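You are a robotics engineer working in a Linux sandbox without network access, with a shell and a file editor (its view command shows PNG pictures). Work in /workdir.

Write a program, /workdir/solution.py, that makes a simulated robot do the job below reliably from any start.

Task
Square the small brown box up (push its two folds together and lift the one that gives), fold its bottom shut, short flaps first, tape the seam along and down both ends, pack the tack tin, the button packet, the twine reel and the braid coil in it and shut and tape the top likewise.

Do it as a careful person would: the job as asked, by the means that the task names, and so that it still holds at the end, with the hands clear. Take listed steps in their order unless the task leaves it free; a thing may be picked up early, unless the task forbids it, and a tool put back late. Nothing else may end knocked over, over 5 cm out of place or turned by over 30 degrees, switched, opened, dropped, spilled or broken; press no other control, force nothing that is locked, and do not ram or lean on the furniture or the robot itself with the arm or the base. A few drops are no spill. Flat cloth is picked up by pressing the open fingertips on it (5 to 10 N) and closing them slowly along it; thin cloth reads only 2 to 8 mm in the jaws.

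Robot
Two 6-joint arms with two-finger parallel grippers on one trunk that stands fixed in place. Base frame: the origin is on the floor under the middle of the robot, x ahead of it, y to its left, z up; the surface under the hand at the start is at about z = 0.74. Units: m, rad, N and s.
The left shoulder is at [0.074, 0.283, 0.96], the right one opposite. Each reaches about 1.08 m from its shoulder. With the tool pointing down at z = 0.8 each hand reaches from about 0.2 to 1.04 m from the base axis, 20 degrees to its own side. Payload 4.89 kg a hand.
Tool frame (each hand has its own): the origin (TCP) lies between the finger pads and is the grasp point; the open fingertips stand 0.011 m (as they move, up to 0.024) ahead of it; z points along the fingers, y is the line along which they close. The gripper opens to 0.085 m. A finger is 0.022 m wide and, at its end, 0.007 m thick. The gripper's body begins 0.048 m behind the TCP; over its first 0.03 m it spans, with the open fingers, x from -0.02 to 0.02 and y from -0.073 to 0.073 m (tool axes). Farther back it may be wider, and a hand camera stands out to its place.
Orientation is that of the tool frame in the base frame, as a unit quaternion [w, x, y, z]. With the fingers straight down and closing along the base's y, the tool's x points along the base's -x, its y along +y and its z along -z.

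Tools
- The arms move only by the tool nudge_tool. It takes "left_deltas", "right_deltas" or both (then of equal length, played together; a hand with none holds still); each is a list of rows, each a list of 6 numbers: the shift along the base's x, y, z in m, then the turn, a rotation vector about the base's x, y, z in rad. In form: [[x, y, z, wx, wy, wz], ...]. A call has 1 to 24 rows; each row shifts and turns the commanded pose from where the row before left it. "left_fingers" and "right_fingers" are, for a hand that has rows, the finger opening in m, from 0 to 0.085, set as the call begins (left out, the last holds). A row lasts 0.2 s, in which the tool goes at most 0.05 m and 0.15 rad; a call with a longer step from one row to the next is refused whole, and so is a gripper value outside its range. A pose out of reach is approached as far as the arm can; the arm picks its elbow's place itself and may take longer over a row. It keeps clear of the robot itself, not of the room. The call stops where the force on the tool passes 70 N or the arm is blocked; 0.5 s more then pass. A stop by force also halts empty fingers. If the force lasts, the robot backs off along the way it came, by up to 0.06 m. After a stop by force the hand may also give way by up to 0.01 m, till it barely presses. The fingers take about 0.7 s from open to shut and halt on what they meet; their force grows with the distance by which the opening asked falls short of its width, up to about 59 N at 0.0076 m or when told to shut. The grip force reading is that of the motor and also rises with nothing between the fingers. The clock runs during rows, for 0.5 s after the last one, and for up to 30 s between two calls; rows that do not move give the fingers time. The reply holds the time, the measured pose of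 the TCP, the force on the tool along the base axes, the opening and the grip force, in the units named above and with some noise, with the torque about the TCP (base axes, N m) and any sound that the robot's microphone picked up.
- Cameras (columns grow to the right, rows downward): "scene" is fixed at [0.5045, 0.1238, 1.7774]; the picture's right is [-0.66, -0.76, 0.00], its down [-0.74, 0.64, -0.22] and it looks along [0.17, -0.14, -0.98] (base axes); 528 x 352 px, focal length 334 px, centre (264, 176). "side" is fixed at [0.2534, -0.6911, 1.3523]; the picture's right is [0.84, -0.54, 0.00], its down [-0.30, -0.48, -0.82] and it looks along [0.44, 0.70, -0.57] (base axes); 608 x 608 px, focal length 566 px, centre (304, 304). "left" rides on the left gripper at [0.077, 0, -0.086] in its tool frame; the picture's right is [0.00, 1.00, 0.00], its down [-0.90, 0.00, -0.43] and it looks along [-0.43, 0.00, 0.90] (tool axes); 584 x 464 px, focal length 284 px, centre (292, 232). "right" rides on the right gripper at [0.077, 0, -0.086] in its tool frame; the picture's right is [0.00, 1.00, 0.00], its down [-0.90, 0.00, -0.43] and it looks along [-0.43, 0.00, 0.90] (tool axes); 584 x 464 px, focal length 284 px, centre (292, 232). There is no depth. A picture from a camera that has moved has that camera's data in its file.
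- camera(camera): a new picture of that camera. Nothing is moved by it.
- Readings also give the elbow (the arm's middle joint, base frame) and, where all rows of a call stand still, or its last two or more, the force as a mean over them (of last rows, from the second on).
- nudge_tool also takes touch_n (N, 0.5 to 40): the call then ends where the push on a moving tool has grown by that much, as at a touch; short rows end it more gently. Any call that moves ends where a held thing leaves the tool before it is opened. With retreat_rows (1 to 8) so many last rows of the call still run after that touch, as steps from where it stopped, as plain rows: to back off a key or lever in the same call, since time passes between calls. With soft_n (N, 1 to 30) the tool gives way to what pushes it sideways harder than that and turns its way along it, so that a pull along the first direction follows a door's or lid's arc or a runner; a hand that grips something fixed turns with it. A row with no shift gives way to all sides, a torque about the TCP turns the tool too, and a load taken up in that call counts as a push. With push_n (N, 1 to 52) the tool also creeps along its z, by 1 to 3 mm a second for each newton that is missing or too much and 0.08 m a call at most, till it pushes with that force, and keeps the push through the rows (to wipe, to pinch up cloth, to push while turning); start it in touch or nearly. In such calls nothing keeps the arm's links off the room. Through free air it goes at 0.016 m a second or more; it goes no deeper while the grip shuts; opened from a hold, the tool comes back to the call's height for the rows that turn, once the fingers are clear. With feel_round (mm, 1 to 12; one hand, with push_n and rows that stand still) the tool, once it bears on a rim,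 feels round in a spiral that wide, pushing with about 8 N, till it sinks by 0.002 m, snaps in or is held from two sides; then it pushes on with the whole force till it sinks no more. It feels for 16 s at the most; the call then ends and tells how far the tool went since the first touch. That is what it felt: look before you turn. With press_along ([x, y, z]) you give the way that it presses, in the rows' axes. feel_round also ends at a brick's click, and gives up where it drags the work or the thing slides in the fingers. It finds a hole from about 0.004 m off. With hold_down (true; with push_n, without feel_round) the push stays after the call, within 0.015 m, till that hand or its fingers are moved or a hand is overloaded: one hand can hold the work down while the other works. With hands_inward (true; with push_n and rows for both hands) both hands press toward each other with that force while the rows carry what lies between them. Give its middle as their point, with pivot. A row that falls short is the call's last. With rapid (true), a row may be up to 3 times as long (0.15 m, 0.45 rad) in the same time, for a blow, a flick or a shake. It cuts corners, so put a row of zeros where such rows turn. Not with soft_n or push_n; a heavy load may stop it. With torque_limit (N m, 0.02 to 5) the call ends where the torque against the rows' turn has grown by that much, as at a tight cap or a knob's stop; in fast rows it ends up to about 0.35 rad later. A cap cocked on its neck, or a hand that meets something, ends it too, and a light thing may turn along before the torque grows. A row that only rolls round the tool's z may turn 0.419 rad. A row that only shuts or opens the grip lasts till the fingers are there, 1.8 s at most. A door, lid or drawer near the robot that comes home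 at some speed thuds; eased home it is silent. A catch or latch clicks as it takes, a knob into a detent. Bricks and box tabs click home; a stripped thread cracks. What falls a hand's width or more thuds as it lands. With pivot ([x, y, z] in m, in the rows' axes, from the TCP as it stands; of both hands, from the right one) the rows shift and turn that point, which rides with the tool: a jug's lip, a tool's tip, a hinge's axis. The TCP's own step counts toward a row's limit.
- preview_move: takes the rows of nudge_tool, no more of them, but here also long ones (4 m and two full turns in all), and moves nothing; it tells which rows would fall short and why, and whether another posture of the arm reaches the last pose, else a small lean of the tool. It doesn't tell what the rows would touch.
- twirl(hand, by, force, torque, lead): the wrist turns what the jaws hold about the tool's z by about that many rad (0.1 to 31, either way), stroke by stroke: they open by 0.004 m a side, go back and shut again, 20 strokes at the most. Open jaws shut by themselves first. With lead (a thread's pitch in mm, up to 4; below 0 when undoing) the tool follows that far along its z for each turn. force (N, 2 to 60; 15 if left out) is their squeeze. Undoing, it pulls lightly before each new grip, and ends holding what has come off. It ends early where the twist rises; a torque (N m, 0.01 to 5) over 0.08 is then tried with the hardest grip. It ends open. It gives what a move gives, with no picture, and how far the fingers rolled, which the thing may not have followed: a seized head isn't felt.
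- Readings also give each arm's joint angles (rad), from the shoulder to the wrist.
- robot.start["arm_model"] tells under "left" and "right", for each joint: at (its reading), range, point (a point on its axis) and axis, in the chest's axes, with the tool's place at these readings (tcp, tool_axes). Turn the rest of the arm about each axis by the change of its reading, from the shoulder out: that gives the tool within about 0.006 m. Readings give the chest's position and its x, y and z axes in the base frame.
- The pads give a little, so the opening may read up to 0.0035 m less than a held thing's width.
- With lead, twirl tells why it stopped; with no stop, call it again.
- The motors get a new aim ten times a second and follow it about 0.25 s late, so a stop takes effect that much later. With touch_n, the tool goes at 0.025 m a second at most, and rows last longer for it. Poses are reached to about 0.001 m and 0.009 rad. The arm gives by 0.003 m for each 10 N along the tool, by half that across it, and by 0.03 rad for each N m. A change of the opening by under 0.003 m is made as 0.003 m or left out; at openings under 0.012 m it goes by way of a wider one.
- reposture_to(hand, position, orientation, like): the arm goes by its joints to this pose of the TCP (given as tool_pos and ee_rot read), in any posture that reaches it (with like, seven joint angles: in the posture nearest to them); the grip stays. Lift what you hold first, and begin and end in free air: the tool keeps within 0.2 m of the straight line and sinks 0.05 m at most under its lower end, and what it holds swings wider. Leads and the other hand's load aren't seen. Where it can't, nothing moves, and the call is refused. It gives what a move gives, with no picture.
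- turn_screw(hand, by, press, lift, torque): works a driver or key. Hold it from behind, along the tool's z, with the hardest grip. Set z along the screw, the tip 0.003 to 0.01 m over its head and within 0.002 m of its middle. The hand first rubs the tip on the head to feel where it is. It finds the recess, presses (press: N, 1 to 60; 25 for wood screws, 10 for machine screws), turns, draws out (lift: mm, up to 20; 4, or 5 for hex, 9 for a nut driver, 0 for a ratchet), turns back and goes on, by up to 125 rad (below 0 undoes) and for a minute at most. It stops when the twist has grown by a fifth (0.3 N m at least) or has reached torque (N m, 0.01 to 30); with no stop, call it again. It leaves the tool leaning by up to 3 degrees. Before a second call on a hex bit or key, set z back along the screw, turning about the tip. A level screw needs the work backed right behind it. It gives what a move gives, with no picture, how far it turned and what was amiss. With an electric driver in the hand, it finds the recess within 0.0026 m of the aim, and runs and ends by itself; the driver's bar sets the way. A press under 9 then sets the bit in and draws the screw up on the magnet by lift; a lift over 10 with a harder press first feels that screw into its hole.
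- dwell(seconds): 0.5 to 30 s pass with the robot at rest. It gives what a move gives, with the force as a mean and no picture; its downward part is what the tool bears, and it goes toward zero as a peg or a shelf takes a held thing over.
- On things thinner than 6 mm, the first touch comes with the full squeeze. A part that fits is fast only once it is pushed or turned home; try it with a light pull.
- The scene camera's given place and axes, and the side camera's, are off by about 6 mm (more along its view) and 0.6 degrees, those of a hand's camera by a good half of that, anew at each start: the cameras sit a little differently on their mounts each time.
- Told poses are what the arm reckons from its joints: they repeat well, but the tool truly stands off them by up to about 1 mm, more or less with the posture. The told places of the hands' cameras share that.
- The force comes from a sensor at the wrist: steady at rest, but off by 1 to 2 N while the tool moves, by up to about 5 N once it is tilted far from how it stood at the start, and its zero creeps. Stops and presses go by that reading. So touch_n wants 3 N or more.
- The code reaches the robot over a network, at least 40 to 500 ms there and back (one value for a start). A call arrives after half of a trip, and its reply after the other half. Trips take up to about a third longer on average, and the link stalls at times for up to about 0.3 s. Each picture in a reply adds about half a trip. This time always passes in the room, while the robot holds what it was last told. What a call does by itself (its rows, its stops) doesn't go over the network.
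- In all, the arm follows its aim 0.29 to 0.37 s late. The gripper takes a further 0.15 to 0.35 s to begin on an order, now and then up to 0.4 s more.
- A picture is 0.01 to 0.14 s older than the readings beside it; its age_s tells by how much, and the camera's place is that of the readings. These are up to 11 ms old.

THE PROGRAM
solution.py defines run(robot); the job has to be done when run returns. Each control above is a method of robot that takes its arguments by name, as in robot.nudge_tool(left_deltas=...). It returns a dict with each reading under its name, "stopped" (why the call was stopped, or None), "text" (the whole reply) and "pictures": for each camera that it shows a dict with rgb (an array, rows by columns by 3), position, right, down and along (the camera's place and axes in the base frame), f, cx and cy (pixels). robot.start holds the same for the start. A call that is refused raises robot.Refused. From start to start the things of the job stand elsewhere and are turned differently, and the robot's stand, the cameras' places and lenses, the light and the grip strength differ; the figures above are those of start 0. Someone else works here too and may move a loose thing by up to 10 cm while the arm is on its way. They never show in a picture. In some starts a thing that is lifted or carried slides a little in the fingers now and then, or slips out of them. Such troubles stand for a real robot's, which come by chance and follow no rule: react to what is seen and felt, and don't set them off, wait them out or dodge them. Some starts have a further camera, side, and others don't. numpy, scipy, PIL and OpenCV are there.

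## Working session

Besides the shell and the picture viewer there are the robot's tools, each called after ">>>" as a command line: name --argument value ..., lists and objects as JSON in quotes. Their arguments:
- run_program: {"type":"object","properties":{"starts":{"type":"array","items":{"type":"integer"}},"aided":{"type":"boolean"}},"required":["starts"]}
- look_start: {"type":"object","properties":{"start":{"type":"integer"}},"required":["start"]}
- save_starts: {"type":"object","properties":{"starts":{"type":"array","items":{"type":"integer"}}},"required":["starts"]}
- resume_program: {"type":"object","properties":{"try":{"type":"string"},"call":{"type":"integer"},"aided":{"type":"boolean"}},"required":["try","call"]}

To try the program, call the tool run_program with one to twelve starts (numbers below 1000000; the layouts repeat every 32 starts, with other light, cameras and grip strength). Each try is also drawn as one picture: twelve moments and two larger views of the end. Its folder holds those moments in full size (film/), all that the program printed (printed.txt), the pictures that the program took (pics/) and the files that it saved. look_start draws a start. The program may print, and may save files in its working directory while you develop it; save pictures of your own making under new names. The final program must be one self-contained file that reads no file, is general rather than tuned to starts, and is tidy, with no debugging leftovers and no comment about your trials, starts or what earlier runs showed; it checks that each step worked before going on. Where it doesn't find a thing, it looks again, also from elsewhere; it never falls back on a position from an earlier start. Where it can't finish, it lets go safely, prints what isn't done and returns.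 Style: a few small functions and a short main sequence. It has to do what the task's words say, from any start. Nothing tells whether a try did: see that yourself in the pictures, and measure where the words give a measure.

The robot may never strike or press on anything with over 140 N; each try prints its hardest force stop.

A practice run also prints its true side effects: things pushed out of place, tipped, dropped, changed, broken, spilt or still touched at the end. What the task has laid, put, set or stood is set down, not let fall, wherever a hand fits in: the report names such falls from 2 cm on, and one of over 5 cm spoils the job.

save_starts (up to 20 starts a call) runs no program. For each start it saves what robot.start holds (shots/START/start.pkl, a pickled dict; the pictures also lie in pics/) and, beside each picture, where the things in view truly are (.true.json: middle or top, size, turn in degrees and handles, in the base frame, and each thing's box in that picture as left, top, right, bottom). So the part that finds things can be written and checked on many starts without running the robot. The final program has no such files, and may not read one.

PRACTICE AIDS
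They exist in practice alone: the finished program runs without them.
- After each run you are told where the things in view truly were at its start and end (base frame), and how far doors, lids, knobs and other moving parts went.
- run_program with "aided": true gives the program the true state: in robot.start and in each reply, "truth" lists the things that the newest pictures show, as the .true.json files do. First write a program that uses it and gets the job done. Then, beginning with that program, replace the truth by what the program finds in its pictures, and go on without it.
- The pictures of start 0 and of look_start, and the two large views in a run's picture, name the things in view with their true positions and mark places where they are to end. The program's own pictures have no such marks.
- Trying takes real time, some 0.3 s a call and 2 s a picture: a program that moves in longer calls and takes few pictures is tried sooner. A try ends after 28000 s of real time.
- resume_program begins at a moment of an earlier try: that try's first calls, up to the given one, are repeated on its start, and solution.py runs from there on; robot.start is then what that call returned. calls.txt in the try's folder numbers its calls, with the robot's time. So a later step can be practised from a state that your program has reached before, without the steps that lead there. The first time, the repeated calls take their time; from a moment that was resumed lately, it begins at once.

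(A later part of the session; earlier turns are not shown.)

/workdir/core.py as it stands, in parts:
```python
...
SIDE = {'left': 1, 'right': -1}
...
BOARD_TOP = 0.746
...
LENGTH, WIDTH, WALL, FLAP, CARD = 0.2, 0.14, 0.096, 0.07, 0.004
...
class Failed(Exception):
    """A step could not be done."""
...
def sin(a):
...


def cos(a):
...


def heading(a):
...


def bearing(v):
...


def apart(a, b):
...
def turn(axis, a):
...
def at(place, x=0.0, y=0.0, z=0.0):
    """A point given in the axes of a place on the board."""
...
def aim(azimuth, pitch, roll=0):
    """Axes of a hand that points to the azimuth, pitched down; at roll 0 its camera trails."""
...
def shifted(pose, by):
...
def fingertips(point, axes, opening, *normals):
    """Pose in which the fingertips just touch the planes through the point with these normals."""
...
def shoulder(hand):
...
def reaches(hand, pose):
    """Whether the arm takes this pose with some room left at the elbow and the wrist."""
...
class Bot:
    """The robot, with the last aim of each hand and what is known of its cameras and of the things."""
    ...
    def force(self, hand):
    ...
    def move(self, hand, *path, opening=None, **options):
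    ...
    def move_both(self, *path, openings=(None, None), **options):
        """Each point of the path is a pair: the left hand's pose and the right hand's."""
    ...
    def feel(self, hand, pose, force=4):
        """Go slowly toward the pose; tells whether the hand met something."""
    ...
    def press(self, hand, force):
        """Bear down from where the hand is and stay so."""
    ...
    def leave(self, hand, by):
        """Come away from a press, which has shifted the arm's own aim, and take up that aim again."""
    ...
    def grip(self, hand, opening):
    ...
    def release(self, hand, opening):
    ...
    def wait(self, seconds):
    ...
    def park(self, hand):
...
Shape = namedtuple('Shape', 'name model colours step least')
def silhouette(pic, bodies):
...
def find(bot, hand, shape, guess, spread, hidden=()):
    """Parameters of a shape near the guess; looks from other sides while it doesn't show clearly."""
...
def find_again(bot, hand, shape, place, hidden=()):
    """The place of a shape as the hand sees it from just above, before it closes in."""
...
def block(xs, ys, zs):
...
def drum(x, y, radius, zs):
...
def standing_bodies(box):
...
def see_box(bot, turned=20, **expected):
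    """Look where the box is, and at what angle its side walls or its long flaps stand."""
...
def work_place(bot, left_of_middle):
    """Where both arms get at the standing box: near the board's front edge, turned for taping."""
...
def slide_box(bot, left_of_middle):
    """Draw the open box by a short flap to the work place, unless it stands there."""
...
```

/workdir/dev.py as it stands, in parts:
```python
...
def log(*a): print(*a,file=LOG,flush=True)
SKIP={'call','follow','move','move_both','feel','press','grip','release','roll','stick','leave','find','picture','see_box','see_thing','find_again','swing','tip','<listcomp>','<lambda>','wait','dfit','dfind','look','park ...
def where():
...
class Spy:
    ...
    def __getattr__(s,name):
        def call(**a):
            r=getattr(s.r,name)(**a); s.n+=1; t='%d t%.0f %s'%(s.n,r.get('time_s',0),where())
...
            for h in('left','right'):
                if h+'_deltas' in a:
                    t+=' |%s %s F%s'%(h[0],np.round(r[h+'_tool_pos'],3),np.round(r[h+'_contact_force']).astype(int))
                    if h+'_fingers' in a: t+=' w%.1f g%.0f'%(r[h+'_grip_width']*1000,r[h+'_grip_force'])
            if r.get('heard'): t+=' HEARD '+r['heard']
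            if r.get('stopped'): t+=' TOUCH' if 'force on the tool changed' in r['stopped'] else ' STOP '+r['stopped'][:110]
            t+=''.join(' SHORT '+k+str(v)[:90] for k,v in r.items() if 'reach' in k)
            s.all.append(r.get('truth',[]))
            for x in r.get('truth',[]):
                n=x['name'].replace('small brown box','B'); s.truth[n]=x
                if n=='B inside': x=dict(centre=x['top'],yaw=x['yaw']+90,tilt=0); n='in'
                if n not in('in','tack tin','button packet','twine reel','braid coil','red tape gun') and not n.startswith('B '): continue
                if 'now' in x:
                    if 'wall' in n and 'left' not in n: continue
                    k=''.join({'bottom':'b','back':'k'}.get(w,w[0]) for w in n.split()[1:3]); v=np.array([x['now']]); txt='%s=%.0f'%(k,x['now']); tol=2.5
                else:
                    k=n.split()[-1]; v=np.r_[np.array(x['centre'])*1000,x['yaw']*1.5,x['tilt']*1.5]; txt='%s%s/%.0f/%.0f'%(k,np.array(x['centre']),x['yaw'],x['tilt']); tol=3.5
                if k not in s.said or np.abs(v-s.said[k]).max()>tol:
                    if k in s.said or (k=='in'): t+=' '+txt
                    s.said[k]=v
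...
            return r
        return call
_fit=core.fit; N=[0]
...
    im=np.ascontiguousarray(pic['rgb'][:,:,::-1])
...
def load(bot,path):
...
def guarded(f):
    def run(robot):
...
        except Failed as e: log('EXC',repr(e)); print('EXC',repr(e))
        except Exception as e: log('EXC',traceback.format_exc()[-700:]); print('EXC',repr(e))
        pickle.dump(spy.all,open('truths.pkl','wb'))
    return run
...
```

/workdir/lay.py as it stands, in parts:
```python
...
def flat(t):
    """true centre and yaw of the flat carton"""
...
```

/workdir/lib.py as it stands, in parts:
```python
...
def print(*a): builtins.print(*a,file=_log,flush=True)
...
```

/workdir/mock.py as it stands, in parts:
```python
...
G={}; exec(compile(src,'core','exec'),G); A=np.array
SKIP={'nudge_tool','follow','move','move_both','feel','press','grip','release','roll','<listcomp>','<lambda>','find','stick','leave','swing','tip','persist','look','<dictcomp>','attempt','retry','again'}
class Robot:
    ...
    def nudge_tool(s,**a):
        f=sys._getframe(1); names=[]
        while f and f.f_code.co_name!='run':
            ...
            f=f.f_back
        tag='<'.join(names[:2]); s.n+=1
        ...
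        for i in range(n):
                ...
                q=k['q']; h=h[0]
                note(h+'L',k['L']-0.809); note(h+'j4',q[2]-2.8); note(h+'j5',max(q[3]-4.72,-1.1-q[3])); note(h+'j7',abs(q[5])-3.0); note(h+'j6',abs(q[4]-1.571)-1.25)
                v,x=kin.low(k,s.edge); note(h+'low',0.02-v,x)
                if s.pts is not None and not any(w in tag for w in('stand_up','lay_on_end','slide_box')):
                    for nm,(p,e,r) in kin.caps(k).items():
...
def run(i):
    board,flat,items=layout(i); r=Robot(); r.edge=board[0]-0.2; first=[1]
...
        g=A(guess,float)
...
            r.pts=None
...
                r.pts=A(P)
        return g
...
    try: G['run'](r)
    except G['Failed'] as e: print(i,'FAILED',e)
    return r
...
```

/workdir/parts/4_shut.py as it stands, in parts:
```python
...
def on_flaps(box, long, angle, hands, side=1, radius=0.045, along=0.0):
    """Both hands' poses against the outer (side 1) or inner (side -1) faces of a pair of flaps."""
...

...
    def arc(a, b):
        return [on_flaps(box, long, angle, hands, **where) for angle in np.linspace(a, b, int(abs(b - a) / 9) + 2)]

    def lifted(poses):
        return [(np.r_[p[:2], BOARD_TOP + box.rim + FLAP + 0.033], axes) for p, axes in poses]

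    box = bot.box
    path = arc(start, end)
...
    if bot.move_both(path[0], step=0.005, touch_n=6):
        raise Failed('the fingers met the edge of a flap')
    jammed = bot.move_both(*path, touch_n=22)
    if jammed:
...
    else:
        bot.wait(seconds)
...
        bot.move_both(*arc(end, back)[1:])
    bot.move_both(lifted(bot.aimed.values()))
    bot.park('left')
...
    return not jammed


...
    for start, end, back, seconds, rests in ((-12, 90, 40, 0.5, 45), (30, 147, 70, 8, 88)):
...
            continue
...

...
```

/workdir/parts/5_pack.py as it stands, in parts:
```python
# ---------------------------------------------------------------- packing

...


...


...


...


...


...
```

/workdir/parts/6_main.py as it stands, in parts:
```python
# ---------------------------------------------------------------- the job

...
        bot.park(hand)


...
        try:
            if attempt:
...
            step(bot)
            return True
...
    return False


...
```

```bash
cd /workdir && python3 - <<'E'
p='parts/4_shut.py'; s=open(p).read()
head=s[:s.index("def bend(")]
open(p,'w').write(head+'''def bend(bot, long, hands, start, end, back, seconds, **where):
    """Bend a pair of flaps from start to end, hold them there and ease them back; tells whether they went."""
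    def arc(a, b):
        return [on_flaps(box, long, angle, hands, **where) for angle in np.linspace(a, b, int(abs(b - a) / 9) + 2)]

    def lifted(poses):
        return [(np.r_[p[:2], BOARD_TOP + box.rim + FLAP + 0.033], axes) for p, axes in poses]

    box = bot.box
    path = arc(start, end)
    bot.move_both(lifted(path[0]), openings=[opening for _, opening in hands], rest=2)
    free = [bot.force(hand) for hand in SIDE]
    if bot.move_both(path[0], step=0.005, touch_n=6):
        raise Failed('the fingers met the edge of a flap')
    jammed = bot.move_both(*path, touch_n=22)
    if jammed:
        reached = np.argmin([np.linalg.norm(left[0] - bot.aimed['left'][0]) for left, _ in path])
        bot.move_both(*path[max(reached - 1, 0)::-1])
    else:
        bot.wait(seconds)
        borne = min(bot.force(hand)[2] - force[2] for hand, force in zip(SIDE, free))
        bot.move_both(*arc(end, back)[1:])
    bot.move_both(lifted(bot.aimed.values()))
    bot.park('left')
    if not jammed and borne < 1.5:
        raise Failed('a flap was not under the fingers')
    return not jammed


def fold_short_flaps(bot):
    """Fold the short flaps flat, then well past flat, so that they spring back to flat."""
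    for start, end, back, seconds, rests in ((-12, 90, 40, 0.5, 45), (30, 147, 70, 8, 88)):
        place = bot.box.place
        if bot.box.short >= rests:
            continue
        if not bend(bot, False, [(aim(place[2] - 90, 68), 0.024), (aim(place[2] + 90, 96), 0.024)], start, end, back, seconds):
            raise Failed('the short flaps jam')
        if apart(see_box(bot, short=rests).place, place) > 0.025:
            bot.box = bot.box._replace(short=rests - 1)
            raise Failed('the box moved under the fingers')


def fold_flaps(bot):
    """Fold the short flaps, then the long ones, which spring half open again."""
    if bot.box.short == 0:
        slide_box(bot, 0.05)
    fold_short_flaps(bot)
    yaw = bot.box.place[2]
    start = min(bot.box.long, 0) - 14
    if not bend(bot, True, [(aim(yaw - 90, 50), 0), (aim(yaw, 55), 0.024)], start, 95, 42, 5, along=0.05):
        bot.box = bot.box._replace(short=75, long=0)
        raise Failed('the long flaps jam on the short ones')
    if see_box(bot, long=52).long < 35:
        raise Failed('the long flaps do not stay folded')


def hold_down(bot, x, y, azimuth, opening):
    """Bear on the top of the box with the left fingertips."""
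    box = bot.box
    pose = fingertips(at(box.place, x, y, box.rim + CARD / 2), aim(box.place[2] + azimuth, 50), opening, Z)
    bot.move('left', shifted(pose, 0.07 * Z), opening=opening)
    bot.move('left', shifted(pose, 0.003 * Z), step=0.01)
    bot.press('left', 18)
    if abs(bot.aimed['left'][0][2] - pose[0][2]) > 0.008:
        raise Failed('the long flaps do not go down')


# The tape gun in its own axes: from the middle of its roller, x toward its nose, y toward its blade.
GUN = Shape('tape gun', partial(placed, [block((-0.294, -0.157), (0.022, 0.044), (0.014, 0.044)),
                                         drum(-0.102, 0.06, 0.0525, (0.005, 0.053))]),
            {'red': 1, 'orange': 1}, (0.02, 0.02, 10), 0.6)
GUN_AXIS = 0.029  # height of the middle plane of the lying gun
GUN_GRASP = np.array([-0.186, 0.033, 0.003]), aim(0, 62, 180)
ROLLER = 0.012


def holding_gun(roller, axes):
    return roller + axes @ GUN_GRASP[0], axes @ GUN_GRASP[1]


def on_gun(place, height=0.0):
    return holding_gun(at(place, z=GUN_AXIS + height), turn(Z, place[2]))


def take_gun(bot):
    guess = bot.loose.get(GUN.name, (*at(bot.board, 0.14, -0.375)[:2], bot.board[2]))
    gun = bot.loose[GUN.name] = find(bot, 'right', GUN, guess, (0.12, 0.12, 30))
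    bot.move('right', on_gun(gun, 0.2), shifted(on_gun(gun, 0.1), -0.06 * heading(gun[2])), opening=0.06, rest=1)
    gun = find_again(bot, 'right', GUN, gun)
    bot.move('right', on_gun(gun, 0.05))
    if bot.feel('right', on_gun(gun), 6):
        raise Failed('the fingers met the tape gun from above')
    bot.grip('right', 0)
    if abs(bot.reply['right_grip_width'] - 0.022) > 0.004:
        raise Failed('the handle of the tape gun is not in the fingers')
    if bot.gun_home is None:
        bot.gun_home = gun
    bot.move('right', on_gun(gun, 0.03), step=0.005)
    bot.move('right', on_gun(gun, 0.2), step=0.015)


def lay_gun(bot):
    gun = bot.loose[GUN.name] = bot.gun_home
    bot.move('right', on_gun(gun, 0.2), on_gun(gun, 0.025), step=0.015, spin=4)
    bot.feel('right', on_gun(gun, -0.01), 6)
    bot.release('right', 0.06)
    bot.gun_home = None
    bot.move('right', on_gun(gun, 0.2))


def run_tape(bot):
    """Roll the tape up one end, along the seam and down the other end, and cut it; tells what is amiss."""
    def roller(y, z, lean):
        nose, blade = -cos(lean) * Z - sin(lean) * along, sin(lean) * Z - cos(lean) * along
        return holding_gun(at(box.place, 0, y, z), np.column_stack([nose, blade, np.cross(nose, blade)]))

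    def roller_now():
        position, axes = bot.aimed['right'] = bot.pose('right')
        return (turn(Z, -box.place[2]) @ (position - axes @ GUN_GRASP[1].T @ GUN_GRASP[0] - at(box.place)))[1:]

    def roll(*path, step=0.008, **options):
        bot.move('right', *[roller(*point) for point in path], step=step, spin=4, **options)

    def stick(face, toward, push, *path, step=0.005):
        """Roll along the path, pushing toward the face; the tape rips off its roll as it sticks."""
        bot.heard = ''
        roll(path[0], rest=6, push_n=push, press_along=list(toward))
        roll(*path[1:], step=step, push_n=push, press_along=list(toward))
        if 'rip' not in bot.heard:
            amiss.append(f'the tape does not stick on the {face}')

    box, amiss = bot.box, []
    along, top, end = heading(box.place[2] + 90), box.rim + CARD / 2, LENGTH / 2 + CARD + ROLLER
    low = top - 0.065
    roll((-end - 0.04, top + 0.03, -10), (-end - 0.025, low, -10), step=0.015)
    if not bot.feel('right', roller(-end + 0.025, low, -10)):
        raise Failed('the tape gun did not meet the box')
    y, _ = roller_now()
    far = y + 2 * end - 0.002
    stick('first end', along, 6, (y + 0.007, low, -10), (y + 0.007, top - 0.002, -10))
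    roll((y + 0.008, top + 0.007, -10), (y + 0.012, top + 0.01, -10), step=0.003)
    stick('seam', -Z, 1, (y + 0.022, top + 0.01, -10), (-0.025, top + 0.01, -10), step=0.008)
    y, z = roller_now()
    bot.leave('left', 0.05 * Z)
    hold_down(bot, 0.056, 0.02, -120, 0)
    stick('seam', -Z, 1, (y, z, -10), (0.03, z, 20), (far - 0.02, z, 50), step=0.01)
    _, z = roller_now()
    roll(*[(far - back, z - down, 50) for back, down in ((0.009, 0.002), (0.005, 0.007), (0.002, 0.011))], step=0.004)
    stick('last end', -along, 7, (far - 0.003, z - 0.018, 50), (far - 0.003, low, 50))
    y, z = roller_now()
    for lean in (44, 38, 32):
        roll((y - 0.001, z, lean))
        if 'snap' in bot.heard:
            break
    else:
        amiss.append('the tape is not cut')
    bot.leave('right', 0.03 * along)
    roll((far + 0.03, top + 0.04, lean), step=0.015)
    bot.leave('left', 0.06 * Z)
    bot.park('left')
    roll((0, top + 0.06, 0), step=0.015)
    return amiss


def tape_seam(bot):
    """Hold the long flaps shut with the left hand and tape the seam with the gun in the right."""
    if bot.box.long < 90:
        hold_down(bot, 0, 0.06, -90, 0.085)
        take_gun(bot)
        amiss = run_tape(bot)
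        if amiss:
            raise Failed(', '.join(amiss))
        bot.box = bot.box._replace(long=90)
    elif bot.gun_home is not None:
        take_gun(bot)
    if bot.gun_home is not None:
        lay_gun(bot)
    if see_box(bot).long < 65:
        raise Failed('the tape does not hold the flaps')


''')
p='parts/5_pack.py'
open(p,'w').write('''# ---------------------------------------------------------------- packing

# A thing to pack: its shape, the width that the fingers take, its height, the half of the box
# that it goes into and the height of what it stands on there.  The two stacks stand side by side
# in the middle of the box, where the folding flaps pass clear of them.
Thing = namedtuple('Thing', 'shape width height half floor')


def round_thing(name, colours, width, height, half, floor):
    model = partial(placed, [drum(0, 0, width / 2, (0, height))])
    return Thing(Shape(name, model, colours, (0.02, 0.02, 0), 0.45), width, height, half, floor)


PACKET = Shape('button packet', partial(placed, [block((-0.0375, 0.0375), (-0.024, 0.024), (0, 0.03))]),
               {'blue': 1, 'white': 0.7}, (0.02, 0.02, 45), 0.45)
THINGS = (round_thing('tack tin', {'black': 1, 'white': 0.9}, 0.055, 0.03, -1, CARD),
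          Thing(PACKET, 0.075, 0.03, 1, 2 * CARD),
          round_thing('twine reel', {'card': 1}, 0.054, 0.038, -1, CARD + 0.03),
          round_thing('braid coil', {'red': 1}, 0.056, 0.025, 1, 2 * CARD + 0.03))


def in_the_way(bot, thing):
    """The bodies of the box and of the other things, which are not to be taken for this one."""
    others = [t.shape for t in THINGS if t is not thing and t.shape.name in bot.loose]
    return standing_bodies(bot.box) + [shape.model(*bot.loose[shape.name])[0] for shape in others]


def see_thing(bot, hand, thing):
    """Look for a thing round its last place or, failing that, all over the board's left half."""
    shape, turned = thing.shape, 2 * thing.shape.step[2]
    known = bot.loose.pop(shape.name, None)
    guess, spread = (bot.board + (0, 0.3, 0), 0.26) if known is None else (known, 0.14)
    bot.loose[shape.name] = find(bot, hand, shape, guess, (spread, spread, turned), in_the_way(bot, thing))


def make_room(bot):
    """Bend the long flaps outward, so that the hand gets into the box, and find the things to pack."""
    if bot.box.long > -35:
        slide_box(bot, -0.03)
        yaw = bot.box.place[2]
        bend(bot, True, [(aim(yaw - 90, 55), 0), (aim(yaw, 72), 0)], 14, -95, -40, 5, side=-1, radius=0.052, along=0.04)
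        if see_box(bot, long=-54).long > -35:
            raise Failed('the long flaps do not stay open')
    for thing in sorted(THINGS, key=lambda t: t.shape is not PACKET):
        see_thing(bot, 'right', thing)


def choose_grasp(bot, thing):
    """The hand and pose for a thing: upright with the right hand if it reaches, and clear of the others."""
    def room(pose):
        parts = [pose[0] + 0.05 * side * pose[1][:, 1] for side in (-1, 1)] + [pose[0] - 0.12 * pose[1][:, 2]]
        return min([0.08] + [apart(part, other) for part in parts for other in others])

    place = bot.loose[thing.shape.name]
    others = [other for other in bot.loose.values() if other is not place]
    azimuths = place[2] + np.array([90, 270]) if thing.shape is PACKET else np.arange(0, 360, 10)
    tip = at(place, z=max(thing.height - 0.017, 0.009))
    ways = [(90, 0), (75, 0.003), (60, 0.005), (50, 0.007), (42, 0.008), (35, 0.008), (35, 0), (35, -0.006)]
    for hand, (pitch, beyond) in [('right', ways[0]), *itertools.product(SIDE, ways)]:
        poses = [fingertips(tip + beyond * heading(a), aim(a, pitch, 180), thing.width, Z) for a in azimuths]
        poses = [pose for pose in poses if reaches(hand, pose) and reaches(hand, over(pose, 0.1))]
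        if poses:
            return hand, max(poses, key=lambda pose: room(pose) + 0.005 * pose[1][1, 0])
    raise Failed(f'the {thing.shape.name} is out of reach')


def over(pose, rise):
    """The pose, lifted, and drawn back as it rises if the hand leans or goes high."""
    back = 0.6 * pose[1][:, 2] * (1, 1, 0) + 0.4 * max(0, 1 - 0.1 / rise) * heading(bearing(pose[0]))
    return shifted(pose, rise * (Z - back))


def take(bot, thing):
    """Pick a thing up; gives the hand and the pose in which it closed on it."""
    name = thing.shape.name
    hand, pose = choose_grasp(bot, thing)
    if hand == 'left':
        bot.park('right')
    bot.move(hand, over(pose, 0.22), over(pose, 0.1), opening=min(thing.width + 0.022, 0.085), rest=1)
    last, bot.loose[name] = bot.loose[name], find_again(bot, hand, thing.shape, bot.loose[name], in_the_way(bot, thing))
    pose = shifted(pose, at(bot.loose[name]) - at(last))
    pose = pose[0], turn(Z, bot.loose[name][2] - last[2]) @ pose[1]
    bot.move(hand, over(pose, 0.04))
    if bot.feel(hand, pose):
        raise Failed(f'the fingers met the {name} from above')
    bot.grip(hand, thing.width - 0.005)
    if bot.reply[hand + '_grip_force'] < 6:
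        raise Failed(f'the {name} is not in the fingers')
    bot.move(hand, over(pose, 0.06), step=0.015)
    return hand, pose


def set_down(bot, hand, thing, pose):
    bot.move(hand, shifted(pose, 0.025 * Z), step=0.012)
    if not bot.feel(hand, shifted(pose, -0.045 * Z)):
        raise Failed(f'the {thing.shape.name} found nothing to stand on')
    bot.release(hand, min(thing.width + 0.012, 0.085))


def bring_near(bot, hand, thing, pose):
    """Put a far thing where the right hand can take it from above."""
    place = bot.loose.pop(thing.shape.name)
    spots = [work_place(bot, -0.03)[:2] + (x, y) for x in (-0.06, 0) for y in (0.28, 0.34)]
    spot = max(spots, key=lambda s: min([0.12] + [apart(s, other) for other in bot.loose.values()]))
    swing = turn(Z, bearing(spot - shoulder(hand)[:2]) - bearing(at(place) - shoulder(hand)))
    goal = at((*spot, 0)) + swing @ (pose[0] - at(place)), swing @ pose[1]
    bot.move(hand, shifted(goal, 0.06 * Z), step=0.025, spin=5)
    set_down(bot, hand, thing, goal)
    bot.loose[thing.shape.name] = np.r_[spot, place[2] + bearing(swing[:, 0])]
    bot.move(hand, over(goal, 0.06), over(goal, 0.22))
    bot.park(hand)


def put_in(bot, thing, pose):
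    """Lower a thing into its half of the box, the hand's camera over the other half."""
    box = bot.box
    del bot.loose[thing.shape.name]
    goal = (at(box.place, 0.033 * thing.half, 0, thing.floor + pose[0][2] - BOARD_TOP),
            aim(box.place[2] + 90 - 90 * thing.half, 90))
    above = shifted(goal, Z * (box.rim + FLAP + 0.025 - thing.floor))
    bot.move('right', over(pose, above[0][2] - pose[0][2]), above, step=0.025, spin=6)
    set_down(bot, 'right', thing, goal)
    bot.move('right', above, step=0.025)


def pack(bot, thing):
    see_thing(bot, 'right', thing)
    hand, pose = take(bot, thing)
    if hand == 'left' or pose[1][2, 2] > -0.99:
        bring_near(bot, hand, thing, pose)
        return pack(bot, thing)
    put_in(bot, thing, pose)
    see_box(bot)


''')
open('parts/6_main.py','w').write('''# ---------------------------------------------------------------- the job

def back_off(bot):
    """Set down what is held, and take both hands up and out of the way."""
    for hand in SIDE:
        position, axes = bot.aimed[hand] = bot.pose(hand)
        if hand in bot.holding and bot.gun_home is not None:
            bot.move(hand, shifted((position, axes), 0.1 * Z), step=0.01)
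            lay_gun(bot)
        elif hand in bot.holding:
            bot.feel(hand, (np.r_[position[:2], BOARD_TOP + 0.02], axes))
            bot.release(hand, min(bot.reply[hand + '_grip_width'] + 0.025, 0.085))
        if axes[2, 2] > -0.5:
            bot.move(hand, shifted(bot.aimed[hand], -0.07 * axes[:, 2]), opening=0.045, step=0.01)
        bot.leave(hand, over(bot.aimed[hand], max(0.02, BOARD_TOP + 0.29 - position[2]))[0] - bot.aimed[hand][0])
        bot.park(hand)


def persist(bot, step):
    """Do a step; where it fails, back off, look at the box anew and try again.  Tells whether it got done."""
    for attempt in range(4):
        try:
            if attempt:
                back_off(bot)
            if attempt and bot.box:
                see_box(bot, turned=60)
            step(bot)
            return True
        except (Failed, bot.robot.Refused) as why:
            print('Trouble:', why)
    return False


STEPS = [('find the box', survey),
         ('square the box up', square_up),
         ('stand it bottom up', partial(stand_up, left_of_middle=0.05)),
         ('fold the bottom shut', fold_flaps),
         ('tape the bottom', tape_seam),
         ('lay the box on its end', lay_on_end),
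         ('stand it on its bottom', partial(stand_up, left_of_middle=-0.03)),
         ('open the top', make_room),
         *[(f'pack the {thing.shape.name}', partial(pack, thing=thing)) for thing in THINGS],
         ('fold the top shut', fold_flaps),
         ('tape the top', tape_seam)]


def run(robot):
    bot = Bot(robot)
    for done, (_, step) in enumerate(STEPS):
        if not persist(bot, step):
            print('Not done:', '; '.join(name for name, _ in STEPS[done:]))
            break
    try:
        back_off(bot)
    except (Failed, robot.Refused) as why:
        print('The hands are not clear:', why)
''')
s=open('dev.py').read()
a=s.index("_fit=core.fit"); 
s=s[:a]+'''_fit=core.fit; N=[0]
def dfit(pic,shape,guess,spread,hidden=()):
    p=_fit(pic,shape._replace(least=-1),guess,spread,hidden); N[0]+=1
    like=sum(pic['shares'][c]*k for c,k in shape.colours.items())*(1-core.silhouette(pic,hidden))
    m=core.silhouette(pic,shape.model(*p)); r=_fit(pic,shape,p,np.zeros(len(p)),hidden); r=r if r is None else p
    ar=cv2.dilate(m,np.ones((13,13)))-m; q=like[m>0].mean()-like[ar>0].mean() if m.sum()>0 and ar.sum()>0 else 0
    im=np.ascontiguousarray(pic['rgb'][:,:,::-1])
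    cv2.drawContours(im,cv2.findContours(m.astype(np.uint8),cv2.RETR_LIST,cv2.CHAIN_APPROX_NONE)[0],-1,(255,0,255),1)
    cv2.imwrite('fit%02d.jpg'%N[0],im); T=SPY[0].truth; e=''
    t=T.get({'box':'B inside','tape gun':'red tape gun'}.get(shape.name,shape.name))
    if t and shape.name!='tape gun' and (shape.name!='box' or t['top'][2]<0.76 or t['top'][2]>0.9): e=' err%s'%np.round(1000*(p[:2]-np.array(t.get('centre',t.get('top')))[:2])).astype(int)
    log('   FIT%d %s %s q=%.2f%s%s'%(N[0],shape.name,np.round(p,3).tolist(),q,e,' NONE' if r is None else ''))
    pickle.dump((dict(pic,shares=None),shape.name,guess,spread,hidden,p,t,BOT[0].box),open('fit%02d.pkl'%N[0],'wb')); return r
core.fit=dfit; SPY=[]; BOT=[]
core.print=lambda *a:(log('!!',*a),print(*a))
KEEP=('board','mount','holding','box','loose','gun_home')
def save(bot,name):
    pickle.dump(({k:getattr(bot,k) for k in KEEP},bot.robot.n),open('ck_%s.pkl'%name,'wb'))
def load(bot,path):
    v,bot.robot.n=pickle.load(open(path,'rb')); bot.__dict__.update(v)
def guarded(f):
    def run(robot):
        spy=Spy(robot); SPY.append(spy); BOT.append(Bot(spy))
        try: f(BOT[0])
        except Failed as e: log('EXC',repr(e)); print('EXC',repr(e))
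        except Exception as e: log('EXC',traceback.format_exc()[-700:]); print('EXC',repr(e))
        pickle.dump(spy.all,open('truths.pkl','wb'))
    return run
def job(bot,first=0,last=99):
    for i,(name,step) in list(enumerate(STEPS))[first:last]:
        save(bot,i); log('== step',i,name,'from call',bot.robot.n)
        if not persist(bot,step): core.print('Not done:',name); break
    back_off(bot)
'''
s=s.replace("'find','bend0',","'find','picture','see_box','see_thing','find_again','swing','tip',")
s=s.replace("if name=='camera': t+=' cam '+a['camera']","if name=='camera': t='%d cam'%s.n")
open('dev.py','w').write(s)
s=open('mock.py').read()
a=s.index("    def mfind"); b=s.index("    try: G['run'](r)")
s=s[:a]+'''    def mfit(pic,shape,guess,spread,hidden=()):
        g=A(guess,float)
        if shape.name=='board': return board
        if shape.name=='flat box' and first: first.pop(); g[:3]=flat; r.flat=flat
        if shape.name=='flat box': g[:3]=flat
        if shape.name in items: g=items.pop(shape.name)
        B=shape.model(*g)
        if shape.name=='box':
            r.pts=None
            if len(B)>1:
                bx=r.bot.box; P=[G['at'](bx.place,x,y,z) for x in np.linspace(-.074,.074,7) for y in np.linspace(-.104,.104,9) for z in np.linspace(0,bx.rim,9) if abs(x)>.07 or abs(y)>.1]
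                for b in B[1:]:
                    e=sorted([b[1]-b[0],b[2]-b[0],b[4]-b[0]],key=np.linalg.norm); P+=[b[0]+e[0]/2+e[1]*u+e[2]*v for u in np.linspace(0,1,6) for v in np.linspace(0,1,14)]
                r.pts=A(P)
        return g
    def mpic(bot,camera): r.bot=bot; r.t+=2
    G['fit']=mfit; G['picture']=mpic; r.Refused=KeyError
'''+s[b:]
s=s.replace('''r"raise Failed\\((?!f'the \\{thing.name\\} is out|stop)"''','''r"raise Failed\\((?!f'the \\{thing.shape.name\\} is out|stop)"''')
s=s.replace("k['L']-0.797","k['L']-0.809").replace("'turn_over'","'lay_on_end'").replace("'mfind',","'find','stick','leave','swing','tip','persist','look',")
open('mock.py','w').write(s)
E
./build.sh; python3 -m pyflakes core.py; python3 mock.py 5 16 3 11 0 | grep -v 'box ' | cut -c1-150
```

```text
calls 303 time 1008.8000000000008
lift_fold:476<square_up                llow   n=5 0.006@16:kn 0.006@11:kn 0.006@5:kn
lift_fold:478<square_up                llow   n=5 0.008@16:kn 0.008@11:kn 0.008@5:kn
lift_fold:480<square_up                llow   n=5 0.008@16:kn 0.008@11:kn 0.008@5:kn
lift_fold:482<square_up                llow   n=5 0.008@16:kn 0.008@11:kn 0.008@5:kn
lift_fold:487<square_up                llow   n=5 0.006@16:kn 0.006@11:kn 0.006@5:kn
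lift_fold:490<square_up                llow   n=5 0.006@16:kn 0.006@11:kn 0.006@5:kn
bend:661<fold_flaps                    gap    n=5 0.009@16:kn/kn 0.009@11:kn/kn 0.009@5:kn/kn
bend:668<fold_flaps                    gap    n=5 0.006@16:kn/kn 0.006@11:kn/kn 0.006@5:kn/kn
set_down:922<put_in                    rlow   n=5 0.001@16:kn 0.001@11:kn 0.001@5:kn
set_down:924<put_in                    rlow   n=5 0.001@16:kn 0.001@11:kn 0.001@5:kn
set_down:922<bring_near                llow   n=5 0.028@3:bx 0.016@16:bx 0.009@11:kn
set_down:924<bring_near                llow   n=5 0.028@3:bx 0.016@16:bx 0.009@11:kn
bend:661<fold_short_flaps              gap    n=2 0.009@16:w3/w2 0.007@3:w3/w2
bend:668<fold_short_flaps              gap    n=2 0.009@16:w3/w2 0.006@3:w3/w2
bend:669<fold_short_flaps              gap    n=1 0.002@16:w3/w2
python3.13: No module named pyflakes
```

```bash
cd /workdir; ls; cat build.sh; cat dev.py; cat L.sh; wc -l parts/*
```

```text
L.sh
__pycache__
build.sh
core.py
dev.py
geo.py
kin.py
lay.py
lg.sh
lib.py
mock.py
mont.py
parts
pic.py
pics
runs
shots
solution.py
start0
v
#!/bin/bash
cat /workdir/parts/*.py > /workdir/core.py
"""development wrapper: logs every call with the truth, saves overlays of fits and checkpoints"""
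import sys,os,pickle,traceback,numpy as np,cv2
import core; from core import *
np.set_printoptions(precision=3,suppress=True,linewidth=250)
LOG=open('log.txt','w')
def log(*a): print(*a,file=LOG,flush=True)
SKIP={'call','follow','move','move_both','feel','press','grip','release','roll','stick','leave','find','picture','see_box','see_thing','find_again','swing','tip','<listcomp>','<lambda>','wait','dfit','dfind','look','park'}
def where():
    f=sys._getframe(1)
    while f.f_code.co_name in SKIP: f=f.f_back
    return '%s:%d'%(f.f_code.co_name,f.f_lineno)
class Spy:
    def __init__(s,robot): s.r=robot; s.start=robot.start; s.Refused=robot.Refused; s.n=0; s.truth={}; s.said={}; s.all=[]; s.quiet=False
    def __getattr__(s,name):
        def call(**a):
            r=getattr(s.r,name)(**a); s.n+=1; t='%d t%.0f %s'%(s.n,r.get('time_s',0),where())
            if name=='camera': t='%d cam'%s.n
            for h in('left','right'):
                if h+'_deltas' in a:
                    t+=' |%s %s F%s'%(h[0],np.round(r[h+'_tool_pos'],3),np.round(r[h+'_contact_force']).astype(int))
                    if h+'_fingers' in a: t+=' w%.1f g%.0f'%(r[h+'_grip_width']*1000,r[h+'_grip_force'])
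            if r.get('heard'): t+=' HEARD '+r['heard']
            if r.get('stopped'): t+=' TOUCH' if 'force on the tool changed' in r['stopped'] else ' STOP '+r['stopped'][:110]
            t+=''.join(' SHORT '+k+str(v)[:90] for k,v in r.items() if 'reach' in k)
            s.all.append(r.get('truth',[]))
            for x in r.get('truth',[]):
                n=x['name'].replace('small brown box','B'); s.truth[n]=x
                if n=='B inside': x=dict(centre=x['top'],yaw=x['yaw']+90,tilt=0); n='in'
                if n not in('in','tack tin','button packet','twine reel','braid coil','red tape gun') and not n.startswith('B '): continue
                if 'now' in x:
                    if 'wall' in n and 'left' not in n: continue
                    k=''.join({'bottom':'b','back':'k'}.get(w,w[0]) for w in n.split()[1:3]); v=np.array([x['now']]); txt='%s=%.0f'%(k,x['now']); tol=2.5
                else:
                    k=n.split()[-1]; v=np.r_[np.array(x['centre'])*1000,x['yaw']*1.5,x['tilt']*1.5]; txt='%s%s/%.0f/%.0f'%(k,np.array(x['centre']),x['yaw'],x['tilt']); tol=3.5
                if k not in s.said or np.abs(v-s.said[k]).max()>tol:
                    if k in s.said or (k=='in'): t+=' '+txt
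                    s.said[k]=v
            if not s.quiet: log(' '.join(t.split()).replace('[ ','[').replace(' ]',']').replace(' 0.',' .').replace('[0.','[.').replace('-0.','-.'))
            return r
        return call
_fit=core.fit; N=[0]
def dfit(pic,shape,guess,spread,hidden=()):
    p=_fit(pic,shape._replace(least=-1),guess,spread,hidden); N[0]+=1
    like=sum(pic['shares'][c]*k for c,k in shape.colours.items())*(1-core.silhouette(pic,hidden))
    m=core.silhouette(pic,shape.model(*p)); r=_fit(pic,shape,p,np.zeros(len(p)),hidden); r=r if r is None else p
    ar=cv2.dilate(m,np.ones((13,13)))-m; q=like[m>0].mean()-like[ar>0].mean() if m.sum()>0 and ar.sum()>0 else 0
    im=np.ascontiguousarray(pic['rgb'][:,:,::-1])
    cv2.drawContours(im,cv2.findContours(m.astype(np.uint8),cv2.RETR_LIST,cv2.CHAIN_APPROX_NONE)[0],-1,(255,0,255),1)
    cv2.imwrite('fit%02d.jpg'%N[0],im); T=SPY[0].truth; e=''
    t=T.get({'box':'B inside','tape gun':'red tape gun'}.get(shape.name,shape.name))
    if t and shape.name!='tape gun' and (shape.name!='box' or t['top'][2]<0.76 or t['top'][2]>0.9): e=' err%s'%np.round(1000*(p[:2]-np.array(t.get('centre',t.get('top')))[:2])).astype(int)
    log('   FIT%d %s %s q=%.2f%s%s'%(N[0],shape.name,np.round(p,3).tolist(),q,e,' NONE' if r is None else ''))
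    pickle.dump((dict(pic,shares=None),shape.name,guess,spread,hidden,p,t,BOT[0].box),open('fit%02d.pkl'%N[0],'wb')); return r
core.fit=dfit; SPY=[]; BOT=[]
core.print=lambda *a:(log('!!',*a),print(*a))
KEEP=('board','mount','holding','box','loose','gun_home')
def save(bot,name):
    pickle.dump(({k:getattr(bot,k) for k in KEEP},bot.robot.n),open('ck_%s.pkl'%name,'wb'))
def load(bot,path):
    v,bot.robot.n=pickle.load(open(path,'rb')); bot.__dict__.update(v)
def guarded(f):
    def run(robot):
        spy=Spy(robot); SPY.append(spy); BOT.append(Bot(spy))
        try: f(BOT[0])
        except Failed as e: log('EXC',repr(e)); print('EXC',repr(e))
        except Exception as e: log('EXC',traceback.format_exc()[-700:]); print('EXC',repr(e))
        pickle.dump(spy.all,open('truths.pkl','wb'))
    return run
def job(bot,first=0,last=99):
    for i,(name,step) in list(enumerate(STEPS))[first:last]:
        save(bot,i); log('== step',i,name,'from call',bot.robot.n)
        if not persist(bot,step): core.print('Not done:',name); break
    back_off(bot)
#!/bin/bash
# L.sh [from-line] [to-line] [run]: log of the last run
d=$(ls -d /workdir/runs/${3:-}* | tail -1); sed -n "${1:-1},${2:-999}p" $d/log.txt | cut -c1-${W:-210}
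  216 parts/1_base.py
  203 parts/2_vision.py
  211 parts/3_square.py
  197 parts/4_shut.py
  135 parts/5_pack.py
   56 parts/6_main.py
 1018 total
```

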